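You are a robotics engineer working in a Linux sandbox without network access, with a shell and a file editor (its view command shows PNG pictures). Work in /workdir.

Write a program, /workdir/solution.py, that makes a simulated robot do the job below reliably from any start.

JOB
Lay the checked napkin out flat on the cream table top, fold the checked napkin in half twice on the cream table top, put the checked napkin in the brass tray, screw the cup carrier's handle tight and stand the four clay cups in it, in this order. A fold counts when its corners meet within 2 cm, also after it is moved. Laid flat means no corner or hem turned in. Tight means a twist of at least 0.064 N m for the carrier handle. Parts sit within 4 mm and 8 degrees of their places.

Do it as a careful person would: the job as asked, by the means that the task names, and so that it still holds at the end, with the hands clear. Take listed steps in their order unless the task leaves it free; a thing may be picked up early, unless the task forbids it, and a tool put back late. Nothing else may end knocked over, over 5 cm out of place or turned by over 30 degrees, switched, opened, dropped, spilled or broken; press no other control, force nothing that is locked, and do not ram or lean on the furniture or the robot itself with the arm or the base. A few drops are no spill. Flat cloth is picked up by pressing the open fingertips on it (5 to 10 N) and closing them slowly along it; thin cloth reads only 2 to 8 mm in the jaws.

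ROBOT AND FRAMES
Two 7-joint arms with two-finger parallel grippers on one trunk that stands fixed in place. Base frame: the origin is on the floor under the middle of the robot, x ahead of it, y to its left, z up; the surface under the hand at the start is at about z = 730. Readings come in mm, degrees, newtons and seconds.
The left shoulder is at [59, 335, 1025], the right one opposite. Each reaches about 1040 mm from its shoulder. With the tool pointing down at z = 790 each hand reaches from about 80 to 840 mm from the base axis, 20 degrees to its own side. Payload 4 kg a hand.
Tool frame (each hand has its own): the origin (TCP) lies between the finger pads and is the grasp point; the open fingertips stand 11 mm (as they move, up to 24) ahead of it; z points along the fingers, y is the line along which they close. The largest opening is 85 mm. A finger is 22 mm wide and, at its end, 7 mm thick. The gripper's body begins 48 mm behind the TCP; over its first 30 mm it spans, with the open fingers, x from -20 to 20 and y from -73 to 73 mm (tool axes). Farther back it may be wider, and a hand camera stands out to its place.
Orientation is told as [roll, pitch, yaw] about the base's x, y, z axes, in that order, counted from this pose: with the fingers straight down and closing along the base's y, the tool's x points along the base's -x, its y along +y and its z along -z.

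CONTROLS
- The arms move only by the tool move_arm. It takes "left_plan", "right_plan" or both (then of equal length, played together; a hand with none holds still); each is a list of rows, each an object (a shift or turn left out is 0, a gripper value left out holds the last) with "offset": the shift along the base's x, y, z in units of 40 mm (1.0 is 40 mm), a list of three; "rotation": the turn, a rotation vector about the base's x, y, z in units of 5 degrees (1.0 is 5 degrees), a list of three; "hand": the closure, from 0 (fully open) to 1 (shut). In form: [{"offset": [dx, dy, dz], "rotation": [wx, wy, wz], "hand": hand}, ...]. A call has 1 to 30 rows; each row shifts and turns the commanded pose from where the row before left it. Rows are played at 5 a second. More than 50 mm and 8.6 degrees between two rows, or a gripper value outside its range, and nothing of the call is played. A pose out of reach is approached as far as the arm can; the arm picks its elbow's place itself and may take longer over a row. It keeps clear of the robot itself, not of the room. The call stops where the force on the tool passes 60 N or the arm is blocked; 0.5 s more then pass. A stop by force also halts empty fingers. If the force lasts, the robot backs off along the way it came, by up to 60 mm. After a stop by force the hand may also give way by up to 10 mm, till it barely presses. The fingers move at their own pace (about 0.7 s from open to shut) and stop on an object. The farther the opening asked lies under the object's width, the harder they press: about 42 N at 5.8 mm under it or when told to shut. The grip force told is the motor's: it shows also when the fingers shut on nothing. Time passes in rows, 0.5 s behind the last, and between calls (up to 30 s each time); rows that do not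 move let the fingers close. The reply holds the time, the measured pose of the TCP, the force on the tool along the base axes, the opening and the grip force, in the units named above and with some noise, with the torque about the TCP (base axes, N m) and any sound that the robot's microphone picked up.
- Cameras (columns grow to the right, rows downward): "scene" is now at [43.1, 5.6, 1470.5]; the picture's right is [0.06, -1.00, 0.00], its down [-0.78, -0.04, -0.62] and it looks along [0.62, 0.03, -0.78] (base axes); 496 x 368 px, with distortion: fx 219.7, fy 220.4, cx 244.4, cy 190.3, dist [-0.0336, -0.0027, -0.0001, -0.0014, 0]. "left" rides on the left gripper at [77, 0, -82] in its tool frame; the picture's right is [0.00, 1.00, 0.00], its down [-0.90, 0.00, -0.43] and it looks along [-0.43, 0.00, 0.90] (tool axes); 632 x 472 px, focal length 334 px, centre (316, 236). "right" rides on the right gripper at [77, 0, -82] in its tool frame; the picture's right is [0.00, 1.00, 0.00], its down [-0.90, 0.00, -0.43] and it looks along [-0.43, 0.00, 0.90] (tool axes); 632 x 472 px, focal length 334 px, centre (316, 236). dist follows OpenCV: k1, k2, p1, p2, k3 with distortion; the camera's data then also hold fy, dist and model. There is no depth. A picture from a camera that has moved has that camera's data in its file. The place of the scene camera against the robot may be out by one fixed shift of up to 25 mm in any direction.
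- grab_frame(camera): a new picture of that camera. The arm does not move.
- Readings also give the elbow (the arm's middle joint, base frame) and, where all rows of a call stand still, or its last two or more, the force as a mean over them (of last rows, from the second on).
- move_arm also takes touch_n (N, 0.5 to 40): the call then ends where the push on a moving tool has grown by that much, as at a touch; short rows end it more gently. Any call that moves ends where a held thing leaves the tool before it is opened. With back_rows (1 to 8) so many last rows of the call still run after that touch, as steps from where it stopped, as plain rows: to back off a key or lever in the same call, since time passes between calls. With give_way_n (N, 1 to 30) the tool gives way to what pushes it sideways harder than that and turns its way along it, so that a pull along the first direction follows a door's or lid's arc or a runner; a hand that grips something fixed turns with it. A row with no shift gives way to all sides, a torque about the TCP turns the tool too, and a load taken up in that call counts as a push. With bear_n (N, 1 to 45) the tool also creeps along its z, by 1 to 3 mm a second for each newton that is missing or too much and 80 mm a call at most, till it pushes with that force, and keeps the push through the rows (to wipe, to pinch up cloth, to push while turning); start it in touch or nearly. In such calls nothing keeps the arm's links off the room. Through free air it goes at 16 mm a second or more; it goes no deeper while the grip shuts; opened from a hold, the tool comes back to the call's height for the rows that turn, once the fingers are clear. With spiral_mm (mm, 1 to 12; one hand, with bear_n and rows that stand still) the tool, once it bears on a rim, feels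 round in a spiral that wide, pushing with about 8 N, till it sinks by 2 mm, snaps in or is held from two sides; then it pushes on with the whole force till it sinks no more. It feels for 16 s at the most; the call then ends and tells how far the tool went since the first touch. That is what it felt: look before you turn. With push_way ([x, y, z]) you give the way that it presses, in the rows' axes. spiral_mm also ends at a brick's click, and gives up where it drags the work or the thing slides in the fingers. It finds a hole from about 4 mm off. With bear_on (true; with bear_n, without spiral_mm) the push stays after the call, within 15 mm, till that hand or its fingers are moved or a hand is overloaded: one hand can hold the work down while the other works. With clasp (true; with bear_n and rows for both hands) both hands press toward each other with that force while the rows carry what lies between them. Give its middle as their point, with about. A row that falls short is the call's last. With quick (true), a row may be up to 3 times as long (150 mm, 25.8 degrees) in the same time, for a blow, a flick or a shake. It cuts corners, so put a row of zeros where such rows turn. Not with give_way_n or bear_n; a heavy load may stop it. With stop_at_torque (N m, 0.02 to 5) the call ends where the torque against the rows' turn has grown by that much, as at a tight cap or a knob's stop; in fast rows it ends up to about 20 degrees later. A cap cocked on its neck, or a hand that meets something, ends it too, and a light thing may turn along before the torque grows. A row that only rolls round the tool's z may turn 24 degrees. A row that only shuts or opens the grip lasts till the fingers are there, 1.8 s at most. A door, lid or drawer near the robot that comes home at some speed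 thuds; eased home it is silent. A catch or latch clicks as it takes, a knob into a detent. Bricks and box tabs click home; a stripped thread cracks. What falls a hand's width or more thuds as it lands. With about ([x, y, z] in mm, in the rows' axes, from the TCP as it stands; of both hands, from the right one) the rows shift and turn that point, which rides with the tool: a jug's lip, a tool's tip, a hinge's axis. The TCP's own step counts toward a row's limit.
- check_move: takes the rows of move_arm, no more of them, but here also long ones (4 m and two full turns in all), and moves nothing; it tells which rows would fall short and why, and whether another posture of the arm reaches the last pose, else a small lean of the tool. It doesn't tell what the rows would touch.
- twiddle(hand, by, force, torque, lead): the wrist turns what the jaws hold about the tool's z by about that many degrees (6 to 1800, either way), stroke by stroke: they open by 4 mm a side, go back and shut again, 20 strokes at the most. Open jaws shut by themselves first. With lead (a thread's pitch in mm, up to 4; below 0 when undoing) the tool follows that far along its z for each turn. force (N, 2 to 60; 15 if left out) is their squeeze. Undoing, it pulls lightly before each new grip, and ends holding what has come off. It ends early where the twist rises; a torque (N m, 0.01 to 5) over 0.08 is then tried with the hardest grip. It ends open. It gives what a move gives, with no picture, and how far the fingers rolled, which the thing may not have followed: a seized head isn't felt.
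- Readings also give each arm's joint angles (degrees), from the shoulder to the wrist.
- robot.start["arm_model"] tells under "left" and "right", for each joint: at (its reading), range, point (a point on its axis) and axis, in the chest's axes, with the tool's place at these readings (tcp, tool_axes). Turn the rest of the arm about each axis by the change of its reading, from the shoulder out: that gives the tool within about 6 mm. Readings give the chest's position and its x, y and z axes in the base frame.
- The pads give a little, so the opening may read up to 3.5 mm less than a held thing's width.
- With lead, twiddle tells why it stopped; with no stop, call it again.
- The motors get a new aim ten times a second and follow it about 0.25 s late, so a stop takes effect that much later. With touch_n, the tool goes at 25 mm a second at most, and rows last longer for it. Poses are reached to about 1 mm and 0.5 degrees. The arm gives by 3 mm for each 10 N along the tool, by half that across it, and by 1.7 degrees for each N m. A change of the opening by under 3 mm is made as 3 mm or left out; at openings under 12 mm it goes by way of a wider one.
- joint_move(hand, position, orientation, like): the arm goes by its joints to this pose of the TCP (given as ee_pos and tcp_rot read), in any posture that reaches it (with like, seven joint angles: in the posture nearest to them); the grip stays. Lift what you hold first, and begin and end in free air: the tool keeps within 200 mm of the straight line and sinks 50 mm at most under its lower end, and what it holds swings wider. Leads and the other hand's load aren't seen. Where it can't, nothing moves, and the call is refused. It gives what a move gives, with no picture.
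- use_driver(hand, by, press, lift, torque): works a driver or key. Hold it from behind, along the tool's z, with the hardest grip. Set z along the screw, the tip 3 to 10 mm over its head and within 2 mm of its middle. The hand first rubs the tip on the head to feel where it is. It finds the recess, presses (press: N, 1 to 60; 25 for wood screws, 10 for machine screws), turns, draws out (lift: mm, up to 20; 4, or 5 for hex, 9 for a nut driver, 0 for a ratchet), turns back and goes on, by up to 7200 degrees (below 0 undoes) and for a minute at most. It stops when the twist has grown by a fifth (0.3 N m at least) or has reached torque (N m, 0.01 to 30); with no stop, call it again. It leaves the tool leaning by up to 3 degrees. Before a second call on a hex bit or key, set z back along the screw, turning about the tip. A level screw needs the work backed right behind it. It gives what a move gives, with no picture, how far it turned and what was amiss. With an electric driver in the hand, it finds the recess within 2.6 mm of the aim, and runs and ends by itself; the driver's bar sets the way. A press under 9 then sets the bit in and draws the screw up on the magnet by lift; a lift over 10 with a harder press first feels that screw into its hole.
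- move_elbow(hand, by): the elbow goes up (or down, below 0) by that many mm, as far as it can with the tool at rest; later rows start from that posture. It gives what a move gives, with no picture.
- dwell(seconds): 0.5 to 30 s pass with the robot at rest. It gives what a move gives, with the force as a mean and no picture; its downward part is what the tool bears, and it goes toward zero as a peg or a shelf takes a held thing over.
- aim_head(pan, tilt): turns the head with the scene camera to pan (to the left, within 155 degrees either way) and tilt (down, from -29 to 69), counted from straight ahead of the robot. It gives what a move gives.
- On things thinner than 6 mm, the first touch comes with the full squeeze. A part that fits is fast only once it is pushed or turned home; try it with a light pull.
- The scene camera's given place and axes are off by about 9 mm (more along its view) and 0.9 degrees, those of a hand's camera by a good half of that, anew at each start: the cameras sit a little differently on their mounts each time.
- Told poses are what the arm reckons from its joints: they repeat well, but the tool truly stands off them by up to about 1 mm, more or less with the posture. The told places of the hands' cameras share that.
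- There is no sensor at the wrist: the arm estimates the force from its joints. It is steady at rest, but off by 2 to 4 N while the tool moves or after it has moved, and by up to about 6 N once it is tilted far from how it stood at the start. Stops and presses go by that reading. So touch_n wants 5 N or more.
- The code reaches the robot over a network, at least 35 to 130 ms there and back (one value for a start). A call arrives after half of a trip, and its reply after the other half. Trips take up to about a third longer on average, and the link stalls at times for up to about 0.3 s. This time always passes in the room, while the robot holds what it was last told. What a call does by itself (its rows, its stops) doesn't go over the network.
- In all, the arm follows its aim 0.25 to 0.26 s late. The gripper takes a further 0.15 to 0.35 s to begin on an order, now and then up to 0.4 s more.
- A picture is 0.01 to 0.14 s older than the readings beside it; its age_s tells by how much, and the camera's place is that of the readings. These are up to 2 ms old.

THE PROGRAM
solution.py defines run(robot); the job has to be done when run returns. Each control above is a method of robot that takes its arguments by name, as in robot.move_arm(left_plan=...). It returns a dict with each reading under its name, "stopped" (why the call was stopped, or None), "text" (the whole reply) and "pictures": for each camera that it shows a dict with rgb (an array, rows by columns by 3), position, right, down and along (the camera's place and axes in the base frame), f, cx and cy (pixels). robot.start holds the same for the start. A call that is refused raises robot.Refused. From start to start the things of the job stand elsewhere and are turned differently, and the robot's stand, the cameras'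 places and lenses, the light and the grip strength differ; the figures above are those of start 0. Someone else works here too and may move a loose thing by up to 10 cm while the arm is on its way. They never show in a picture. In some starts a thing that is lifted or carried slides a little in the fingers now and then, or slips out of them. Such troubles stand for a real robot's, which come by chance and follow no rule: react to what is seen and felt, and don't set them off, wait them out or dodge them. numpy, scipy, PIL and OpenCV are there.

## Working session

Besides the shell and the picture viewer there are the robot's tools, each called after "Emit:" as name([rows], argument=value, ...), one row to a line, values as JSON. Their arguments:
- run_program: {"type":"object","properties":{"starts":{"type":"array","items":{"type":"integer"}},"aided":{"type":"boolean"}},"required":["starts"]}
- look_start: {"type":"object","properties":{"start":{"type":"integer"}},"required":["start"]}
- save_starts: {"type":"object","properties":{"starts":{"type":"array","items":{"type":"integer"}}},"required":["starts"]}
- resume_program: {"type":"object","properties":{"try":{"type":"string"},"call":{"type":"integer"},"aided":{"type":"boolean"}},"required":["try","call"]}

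Start 0 reads:
time_s: 0.0
left_ee_pos: [465.3, 281.7, 1014.6]
left_tcp_rot: [0.0, -0.1, 0.0]
left_wrist_force: [0.0, 0.0, 0.0]
left_wrist_torque: [0.0, 0.0, 0.0]
left_width: 85.1
left_grasp_force: 0.1
left_joint angles: [-15.6, 18.0, -29.7, 93.6, 9.3, 70.8, 164.0]
left_elbow: [180.0, 370.0, 1426.2]
right_ee_pos: [529.0, -122.6, 1005.5]
right_tcp_rot: [0.1, -0.1, 0.0]
right_wrist_force: [0.0, 0.0, 0.0]
right_wrist_torque: [0.0, 0.0, 0.0]
right_width: 85.1
right_grasp_force: 0.0
right_joint angles: [5.8, 33.2, -31.9, 73.6, 17.2, 77.9, 142.9]
right_elbow: [286.9, -313.0, 1379.1]
chest position: [-0.0, -0.0, 1024.8]
chest axes: [[1.0, 0.0, 0.0], [0.0, 1.0, 0.0], [0.0, 0.0, 1.0]]
head pan, tilt: [3.2, 51.4]
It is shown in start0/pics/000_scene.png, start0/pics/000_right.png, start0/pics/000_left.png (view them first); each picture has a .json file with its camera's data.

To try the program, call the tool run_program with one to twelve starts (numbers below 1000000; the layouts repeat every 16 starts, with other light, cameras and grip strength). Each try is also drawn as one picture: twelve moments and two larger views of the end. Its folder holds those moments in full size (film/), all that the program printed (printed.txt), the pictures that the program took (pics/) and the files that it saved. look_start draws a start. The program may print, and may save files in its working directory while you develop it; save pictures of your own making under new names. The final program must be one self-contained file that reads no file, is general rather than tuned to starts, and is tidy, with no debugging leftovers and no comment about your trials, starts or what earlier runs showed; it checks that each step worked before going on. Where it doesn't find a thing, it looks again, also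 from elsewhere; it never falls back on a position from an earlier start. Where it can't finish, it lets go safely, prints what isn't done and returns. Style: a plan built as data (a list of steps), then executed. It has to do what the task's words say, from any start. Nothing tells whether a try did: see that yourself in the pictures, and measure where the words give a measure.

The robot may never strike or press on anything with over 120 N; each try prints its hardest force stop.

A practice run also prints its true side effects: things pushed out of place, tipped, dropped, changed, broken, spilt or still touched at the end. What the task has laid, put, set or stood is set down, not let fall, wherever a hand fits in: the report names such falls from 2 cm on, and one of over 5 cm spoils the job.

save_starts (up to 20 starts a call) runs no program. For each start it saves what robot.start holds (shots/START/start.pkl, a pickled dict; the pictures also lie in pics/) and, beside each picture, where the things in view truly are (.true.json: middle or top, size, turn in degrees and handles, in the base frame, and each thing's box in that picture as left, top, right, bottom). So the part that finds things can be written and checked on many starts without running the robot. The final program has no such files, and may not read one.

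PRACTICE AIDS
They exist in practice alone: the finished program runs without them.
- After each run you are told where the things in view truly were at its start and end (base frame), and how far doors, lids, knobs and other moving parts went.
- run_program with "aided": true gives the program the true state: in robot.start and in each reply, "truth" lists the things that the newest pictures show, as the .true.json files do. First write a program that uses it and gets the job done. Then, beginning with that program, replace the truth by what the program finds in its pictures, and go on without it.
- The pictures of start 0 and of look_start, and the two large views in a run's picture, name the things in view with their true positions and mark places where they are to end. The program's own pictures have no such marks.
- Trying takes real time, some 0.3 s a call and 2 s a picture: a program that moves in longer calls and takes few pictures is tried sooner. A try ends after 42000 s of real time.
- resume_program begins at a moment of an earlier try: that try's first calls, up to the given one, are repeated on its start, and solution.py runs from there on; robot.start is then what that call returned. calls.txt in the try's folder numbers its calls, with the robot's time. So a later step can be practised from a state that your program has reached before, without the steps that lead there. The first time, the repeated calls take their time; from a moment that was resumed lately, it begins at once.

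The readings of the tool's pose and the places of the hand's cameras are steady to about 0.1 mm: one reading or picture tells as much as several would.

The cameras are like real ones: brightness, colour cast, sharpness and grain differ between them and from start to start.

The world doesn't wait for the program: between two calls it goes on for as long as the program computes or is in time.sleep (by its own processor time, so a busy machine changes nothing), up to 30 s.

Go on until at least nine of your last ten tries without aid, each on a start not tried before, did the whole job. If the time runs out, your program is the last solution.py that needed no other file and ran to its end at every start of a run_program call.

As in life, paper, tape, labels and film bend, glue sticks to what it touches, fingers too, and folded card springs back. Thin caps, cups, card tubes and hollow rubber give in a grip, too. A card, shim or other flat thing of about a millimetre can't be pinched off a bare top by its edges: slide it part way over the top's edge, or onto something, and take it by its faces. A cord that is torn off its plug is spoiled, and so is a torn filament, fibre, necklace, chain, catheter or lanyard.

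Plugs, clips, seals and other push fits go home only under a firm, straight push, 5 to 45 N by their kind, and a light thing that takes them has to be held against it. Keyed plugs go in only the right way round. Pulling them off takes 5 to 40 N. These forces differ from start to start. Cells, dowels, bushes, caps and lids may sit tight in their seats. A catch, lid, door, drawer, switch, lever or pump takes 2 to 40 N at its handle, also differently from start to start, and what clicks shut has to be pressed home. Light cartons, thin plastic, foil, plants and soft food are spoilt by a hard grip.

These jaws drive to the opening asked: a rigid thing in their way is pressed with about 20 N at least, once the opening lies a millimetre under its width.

```bash
cd /workdir; ls -laR . | head -50; cat start0/pics/*.json; nproc; free -g; python3 -c "import cv2, scipy, numpy; print(cv2.__version__, scipy.__version__, numpy.__version__)"; pip list 2>/dev/null
```

```text
.:
total 16
drwxr-xr-x  4 agent agent 4096 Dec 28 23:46 .
drwxr-xr-x 22 root  root  4096 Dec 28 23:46 ..
drwxr-xr-x  2 agent agent 4096 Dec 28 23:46 pics
drwxr-xr-x  3 agent agent 4096 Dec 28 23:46 start0

./pics:
total 8
drwxr-xr-x 2 agent agent 4096 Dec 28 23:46 .
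drwxr-xr-x 4 agent agent 4096 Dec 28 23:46 ..

./start0:
total 12
drwxr-xr-x 3 agent agent 4096 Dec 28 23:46 .
drwxr-xr-x 4 agent agent 4096 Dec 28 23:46 ..
drwxr-xr-x 2 agent agent 4096 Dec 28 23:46 pics

./start0/pics:
total 944
drwxr-xr-x 2 agent agent   4096 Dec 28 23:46 .
drwxr-xr-x 3 agent agent   4096 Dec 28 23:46 ..
-rw-r--r-- 1 agent agent    195 Jan  1  1970 000_left.json
-rw-r--r-- 1 agent agent 353124 Jan  1  1970 000_left.png
-rw-r--r-- 1 agent agent    193 Jan  1  1970 000_right.json
-rw-r--r-- 1 agent agent 324721 Jan  1  1970 000_right.png
-rw-r--r-- 1 agent agent    274 Jan  1  1970 000_scene.json
-rw-r--r-- 1 agent agent 261636 Jan  1  1970 000_scene.png
{"position": [388.2, 281.5, 1096.0], "right": [-0.0018, 1.0, -0.0015], "down": [0.9019, 0.0023, 0.4319], "along": [0.4319, -0.0006, -0.9019], "f": 333.7, "cx": 316.0, "cy": 236.0, "age_s": 0.018}{"position": [451.9, -122.6, 1087.2], "right": [-0.0006, 1.0, -0.0004], "down": [0.9023, 0.0007, 0.4311], "along": [0.4311, -0.0, -0.9023], "f": 333.7, "cx": 316.0, "cy": 236.0, "age_s": 0.029}{"position": [43.1, 5.6, 1470.5], "right": [0.0557, -0.9984, 0.0], "down": [-0.7803, -0.0435, -0.6239], "along": [0.6229, 0.0348, -0.7815], "f": 219.7, "cx": 244.4, "cy": 190.3, "fy": 220.4, "dist": [-0.0336, -0.0027, -0.0001, -0.0014, 0], "model": "radial", "age_s": 0.019}2
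               total        used        free      shared  buff/cache   available
Mem:               3           0           3           0           0           3
Swap:              0           0           0
4.12.0 1.16.1 2.3.5
```

View /workdir/start0/pics/000_scene.png

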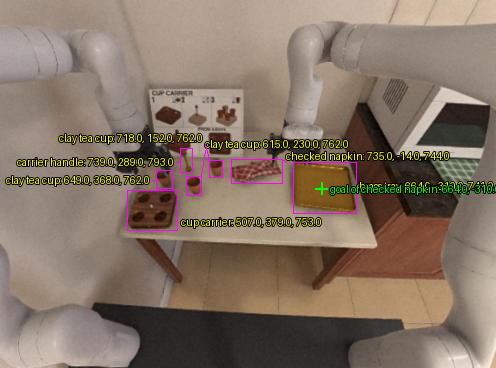

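View /workdir/start0/pics/000_right.png

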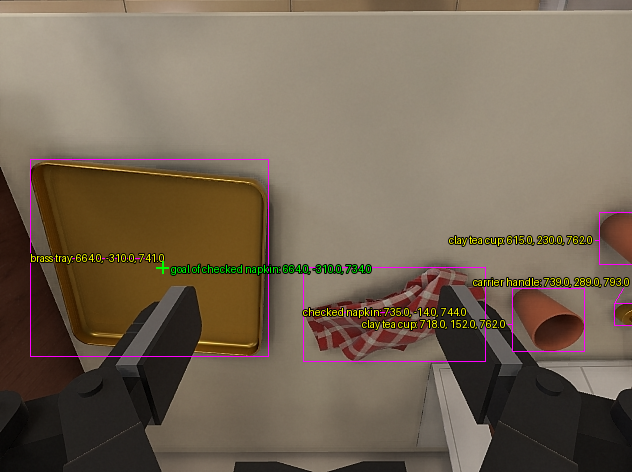

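View /workdir/start0/pics/000_left.png

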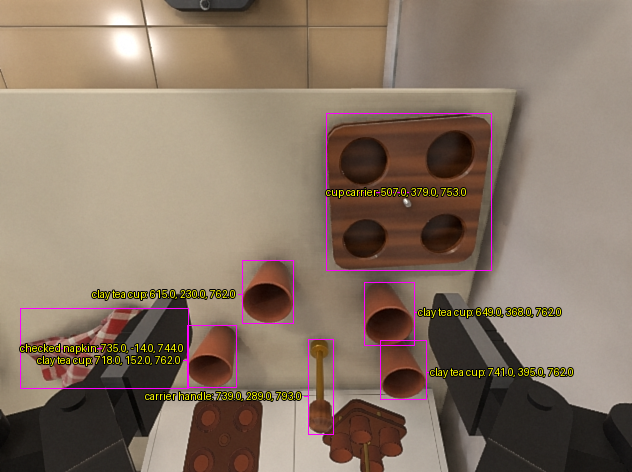

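Emit:
save_starts(starts=[0,1,2,3,4,5,6,7,8,9,10,11,12,13,14,15])

```text
shots/0: start.pkl, pics/000_scene.true.json, pics/000_right.true.json, pics/000_left.true.json
shots/1: start.pkl, pics/000_scene.true.json, pics/000_right.true.json, pics/000_left.true.json
shots/2: start.pkl, pics/000_scene.true.json, pics/000_right.true.json, pics/000_left.true.json
shots/3: start.pkl, pics/000_scene.true.json, pics/000_right.true.json, pics/000_left.true.json
shots/4: start.pkl, pics/000_scene.true.json, pics/000_right.true.json, pics/000_left.true.json
shots/5: start.pkl, pics/000_scene.true.json, pics/000_right.true.json, pics/000_left.true.json
shots/6: start.pkl, pics/000_scene.true.json, pics/000_right.true.json, pics/000_left.true.json
shots/7: start.pkl, pics/000_scene.true.json, pics/000_right.true.json, pics/000_left.true.json
shots/8: start.pkl, pics/000_scene.true.json, pics/000_right.true.json, pics/000_left.true.json
shots/9: start.pkl, pics/000_scene.true.json, pics/000_right.true.json, pics/000_left.true.json
shots/10: start.pkl, pics/000_scene.true.json, pics/000_right.true.json, pics/000_left.true.json
shots/11: start.pkl, pics/000_scene.true.json, pics/000_right.true.json, pics/000_left.true.json
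shots/12: start.pkl, pics/000_scene.true.json, pics/000_right.true.json, pics/000_left.true.json
shots/13: start.pkl, pics/000_scene.true.json, pics/000_right.true.json, pics/000_left.true.json
shots/14: start.pkl, pics/000_scene.true.json, pics/000_right.true.json, pics/000_left.true.json
shots/15: start.pkl, pics/000_scene.true.json, pics/000_right.true.json, pics/000_left.true.json
```

```bash
cd /workdir; ls shots/0 shots/0/pics; cat shots/0/pics/*.true.json; python3 -c "
import pickle
d=pickle.load(open('shots/0/start.pkl','rb'))
for k,v in d.items():
    if k=='pictures':
        for kk,vv in v.items():
            print(kk,{a:(b.shape if a=='rgb' else b) for a,b in vv.items()})
    else: print(k,repr(v))
"
```

```text
shots/0:
pics
start.pkl

shots/0/pics:
000_left.json
000_left.png
000_left.true.json
000_right.json
000_right.png
000_right.true.json
000_scene.json
000_scene.png
000_scene.true.json
{"time_s": 0.0, "things": [{"name": "checked napkin", "centre": [735.0, -14.0, 744.0], "corners": [[801.0, -119.0, 737.0], [762.0, 96.0, 731.0], [664.0, 29.0, 749.0], [736.0, -142.0, 731.0]], "top_z": 771.0, "own_corners": [[762.0, 96.0, 731.0], [695.0, 4.0, 730.0], [736.0, -142.0, 731.0], [808.0, 0.0, 731.0]], "lies_open": 0.18, "box": [20, 308, 188, 388]}, {"name": "cream table top", "top": [720.0, 10.0, 730.0], "size": [940.0, 620.0], "yaw": -90.0}, {"name": "tea tray", "top": [664.0, -310.0, 734.0], "size": [239.0, 239.0], "yaw": -96.0}, {"name": "cup carrier", "centre": [507.0, 379.0, 753.0], "size": [160.0, 160.0, 46.0], "yaw": -86.0, "tilt": 0, "foot_top_z": [730.0, 776.0], "box": [326, 113, 491, 270]}, {"name": "clay tea cup", "centre": [649.0, 368.0, 762.0], "size": [57.0, 57.0, 64.0], "yaw": -130.0, "tilt": 0, "foot_top_z": [730.0, 794.0], "box": [364, 282, 414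, 345]}, {"name": "clay tea cup", "centre": [615.0, 230.0, 762.0], "size": [57.0, 57.0, 64.0], "yaw": 62.0, "tilt": 0, "foot_top_z": [730.0, 794.0], "box": [242, 260, 293, 323]}, {"name": "clay tea cup", "centre": [718.0, 152.0, 762.0], "size": [57.0, 57.0, 64.0], "yaw": 53.0, "tilt": 0, "foot_top_z": [730.0, 794.0], "box": [187, 325, 236, 387]}, {"name": "clay tea cup", "centre": [741.0, 395.0, 762.0], "size": [57.0, 57.0, 64.0], "yaw": -174.0, "tilt": 0, "foot_top_z": [730.0, 794.0], "box": [380, 340, 426, 399]}, {"name": "carrier handle", "centre": [739.0, 289.0, 793.0], "size": [27.0, 27.0, 127.0], "yaw": -99.0, "tilt": 0, "foot_top_z": [730.0, 857.0], "box": [308, 339, 333, 434]}, {"name": "brass tray", "centre": [664.0, -310.0, 741.0], "size": [245.0, 245.0, 22.0], "yaw": -96.0, "tilt": 0, "foot_top_z": [730.0, 752.0]}]}{"time_s": 0.0, "things": [{"name": "checked napkin", "centre": [735.0, -14.0, 744.0], "corners": [[801.0, -119.0, 737.0], [762.0, 96.0, 731.0], [664.0, 29.0, 749.0], [736.0, -142.0, 731.0]], "top_z": 771.0, "own_corners": [[762.0, 96.0, 731.0], [695.0, 4.0, 730.0], [736.0, -142.0, 731.0], [808.0, 0.0, 731.0]], "lies_open": 0.18, "box": [303, 267, 485, 361]}, {"name": "cream table top", "top": [720.0, 10.0, 730.0], "size": [940.0, 620.0], "yaw": -90.0}, {"name": "tea tray", "top": [664.0, -310.0, 734.0], "size": [239.0, 239.0], "yaw": -96.0}, {"name": "cup carrier", "centre": [507.0, 379.0, 753.0], "size": [160.0, 160.0, 46.0], "yaw": -86.0, "tilt": 0, "foot_top_z": [730.0, 776.0]}, {"name": "clay tea cup", "centre": [649.0, 368.0, 762.0], "size": [57.0, 57.0, 64.0], "yaw": -130.0, "tilt": 0, "foot_top_z": [730.0, 794.0]}, {"name": "clay tea cup", "centre": [615.0, 230.0, 762.0], "size": [57.0, 57.0, 64.0], "yaw": 62.0, "tilt": 0, "foot_top_z": [730.0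, 794.0], "box": [599, 212, 632, 264]}, {"name": "clay tea cup", "centre": [718.0, 152.0, 762.0], "size": [57.0, 57.0, 64.0], "yaw": 53.0, "tilt": 0, "foot_top_z": [730.0, 794.0], "box": [512, 288, 584, 351]}, {"name": "clay tea cup", "centre": [741.0, 395.0, 762.0], "size": [57.0, 57.0, 64.0], "yaw": -174.0, "tilt": 0, "foot_top_z": [730.0, 794.0]}, {"name": "carrier handle", "centre": [739.0, 289.0, 793.0], "size": [27.0, 27.0, 127.0], "yaw": -99.0, "tilt": 0, "foot_top_z": [730.0, 857.0], "box": [614, 303, 632, 325]}, {"name": "brass tray", "centre": [664.0, -310.0, 741.0], "size": [245.0, 245.0, 22.0], "yaw": -96.0, "tilt": 0, "foot_top_z": [730.0, 752.0], "box": [30, 159, 268, 356]}]}{"time_s": 0.0, "things": [{"name": "checked napkin", "centre": [735.0, -14.0, 744.0], "corners": [[801.0, -119.0, 737.0], [762.0, 96.0, 731.0], [664.0, 29.0, 749.0], [736.0, -142.0, 731.0]], "top_z": 771.0, "own_corners": [[762.0, 96.0, 731.0], [695.0, 4.0, 730.0], [736.0, -142.0, 731.0], [808.0, 0.0, 731.0]], "lies_open": 0.18, "box": [231, 159, 282, 183]}, {"name": "cream table top", "top": [720.0, 10.0, 730.0], "size": [940.0, 620.0], "yaw": -90.0}, {"name": "tea tray", "top": [664.0, -310.0, 734.0], "size": [239.0, 239.0], "yaw": -96.0}, {"name": "cup carrier", "centre": [507.0, 379.0, 753.0], "size": [160.0, 160.0, 46.0], "yaw": -86.0, "tilt": 0, "foot_top_z": [730.0, 776.0], "box": [127, 190, 177, 230]}, {"name": "clay tea cup", "centre": [649.0, 368.0, 762.0], "size": [57.0, 57.0, 64.0], "yaw": -130.0, "tilt": 0, "foot_top_z": [730.0, 794.0], "box": [156, 170, 172, 188]}, {"name": "clay tea cup", "centre": [615.0, 230.0, 762.0], "size": [57.0, 57.0, 64.0], "yaw": 62.0, "tilt": 0, "foot_top_z": [730.0, 794.0], "box": [186, 176, 201, 195]}, {"name": "clay tea cup", "centre": [718.0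, 152.0, 762.0], "size": [57.0, 57.0, 64.0], "yaw": 53.0, "tilt": 0, "foot_top_z": [730.0, 794.0], "box": [209, 160, 222, 177]}, {"name": "clay tea cup", "centre": [741.0, 395.0, 762.0], "size": [57.0, 57.0, 64.0], "yaw": -174.0, "tilt": 0, "foot_top_z": [730.0, 794.0]}, {"name": "carrier handle", "centre": [739.0, 289.0, 793.0], "size": [27.0, 27.0, 127.0], "yaw": -99.0, "tilt": 0, "foot_top_z": [730.0, 857.0], "box": [180, 148, 192, 172]}, {"name": "brass tray", "centre": [664.0, -310.0, 741.0], "size": [245.0, 245.0, 22.0], "yaw": -96.0, "tilt": 0, "foot_top_z": [730.0, 752.0], "box": [293, 162, 356, 213]}]}stopped None
text 'time_s: 0.0\nleft_ee_pos: [465.3, 281.7, 1014.6]\nleft_tcp_rot: [0.0, -0.1, 0.0]\nleft_wrist_force: [0.0, 0.0, 0.0]\nleft_wrist_torque: [0.0, 0.0, 0.0]\nleft_width: 85.1\nleft_grasp_force: 0.1\nleft_joint angles: [-15.6, 18.0, -29.7, 93.6, 9.3, 70.8, 164.0]\nleft_elbow: [180.0, 370.0, 1426.2]\nright_ee_pos: [529.0, -122.6, 1005.5]\nright_tcp_rot: [0.1, -0.1, 0.0]\nright_wrist_force: [0.0, 0.0, 0.0]\nright_wrist_torque: [0.0, 0.0, 0.0]\nright_width: 85.1\nright_grasp_force: 0.0\nright_joint angles: [5.8, 33.2, -31.9, 73.6, 17.2, 77.9, 142.9]\nright_elbow: [286.9, -313.0, 1379.1]\nchest position: [-0.0, -0.0, 1024.8]\nchest axes: [[1.0, 0.0, 0.0], [0.0, 1.0, 0.0], [0.0, 0.0, 1.0]]\nhead pan, tilt: [3.2, 51.4]'
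time_s 0.0
left_ee_pos [465.3, 281.7, 1014.6]
left_tcp_rot [0.0, -0.1, 0.0]
left_wrist_force [0.0, 0.0, 0.0]
left_wrist_torque [0.0, 0.0, 0.0]
left_width 85.1
left_grasp_force 0.1
left_joint angles [-15.6, 18.0, -29.7, 93.6, 9.3, 70.8, 164.0]
left_elbow [180.0, 370.0, 1426.2]
right_ee_pos [529.0, -122.6, 1005.5]
right_tcp_rot [0.1, -0.1, 0.0]
right_wrist_force [0.0, 0.0, 0.0]
right_wrist_torque [0.0, 0.0, 0.0]
right_width 85.1
right_grasp_force 0.0
right_joint angles [5.8, 33.2, -31.9, 73.6, 17.2, 77.9, 142.9]
right_elbow [286.9, -313.0, 1379.1]
chest position [-0.0, -0.0, 1024.8]
chest axes [[1.0, 0.0, 0.0], [0.0, 1.0, 0.0], [0.0, 0.0, 1.0]]
head pan, tilt [3.2, 51.4]
scene {'position': array([  43.1,    5.6, 1470.5]), 'right': array([ 0.0557, -0.9984,  0.    ]), 'down': array([-0.7803, -0.0435, -0.6239]), 'along': array([ 0.6229,  0.0348, -0.7815]), 'f': 219.7, 'cx': 244.4, 'cy': 190.3, 'fy': 220.4, 'dist': array([-0.0336, -0.0027, -0.0001, -0.0014,  0.    ]), 'model': 'radial', 'age_s': 0.019, 'rgb': (368, 496, 3)}
right {'position': array([ 451.9, -122.6, 1087.2]), 'right': array([-6.e-04,  1.e+00, -4.e-04]), 'down': array([9.023e-01, 7.000e-04, 4.311e-01]), 'along': array([ 0.4311, -0.    , -0.9023]), 'f': 333.7, 'cx': 316.0, 'cy': 236.0, 'age_s': 0.029, 'rgb': (472, 632, 3)}
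left {'position': array([ 388.2,  281.5, 1096. ]), 'right': array([-0.0018,  1.    , -0.0015]), 'down': array([0.9019, 0.0023, 0.4319]), 'along': array([ 4.319e-01, -6.000e-04, -9.019e-01]), 'f': 333.7, 'cx': 316.0, 'cy': 236.0, 'age_s': 0.018, 'rgb': (472, 632, 3)}
arm_model {'left': {'at': [-15.55, 17.97, -29.7, 93.62, 9.33, 70.77, 163.95], 'range': [[-175.0, 175.0], [-126.0, 126.0], [-175.0, 175.0], [2.0, 145.0], [-175.0, 175.0], [-117.0, 117.0], [-175.0, 175.0]], 'point': [[60.0, 330.0, -128.4], [58.6, 335.2, 0.0], [119.4, 358.7, 200.1], [180.5, 370.0, 401.2], [368.4, 309.6, 333.9], [464.5, 281.8, 299.2], [464.8, 281.6, 131.8]], 'axis': [[0.0, 0.0, -1.0], [-0.2682, 0.9634, 0.0], [0.2971, 0.0827, 0.9512], [0.2211, 0.9632, -0.1528], [0.9082, -0.2604, -0.3275], [0.2757, 0.9612, 0.0003], [0.0019, -0.0002, -1.0]], 'slides': [False, False, False, False, False, False, False], 'tcp': [465.1, 281.6, -10.3], 'tool_axes': [[-1.0, -0.0007, -0.0019], [-0.0007, 1.0, -0.0002], [0.0019, -0.0002, -1.0]]}, 'right': {'at': [5.79, 33.21, -31.95, 73.56, 17.24, 77.85, 142.94], 'range': [[-175.0, 175.0], [-126.0, 126.0], [-175.0, 175.0], [2.0, 145.0], [-175.0, 175.0], [-117.0, 117.0], [-175.0, 175.0]], 'point': [[60.0, -330.0, -128.4], [60.5, -335.3, 0.0], [175.8, -330.1, 176.0], [287.1, -313.3, 353.9], [446.4, -185.4, 312.2], [529.0, -122.9, 290.0], [529.1, -122.6, 122.6]], 'axis': [[0.0, 0.0, 1.0], [-0.1009, 0.9949, 0.0], [-0.5449, -0.0552, -0.8367], [-0.5261, 0.7995, 0.2898], [-0.7805, -0.5892, 0.209], [-0.6026, 0.7981, 0.0], [-0.0011, -0.0009, 1.0]], 'slides': [False, False, False, False, False, False, False], 'tcp': [529.2, -122.5, -19.5], 'tool_axes': [[-1.0, 0.0001, -0.0011], [0.0001, 1.0, 0.0009], [0.0011, 0.0009, -1.0]]}}
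```

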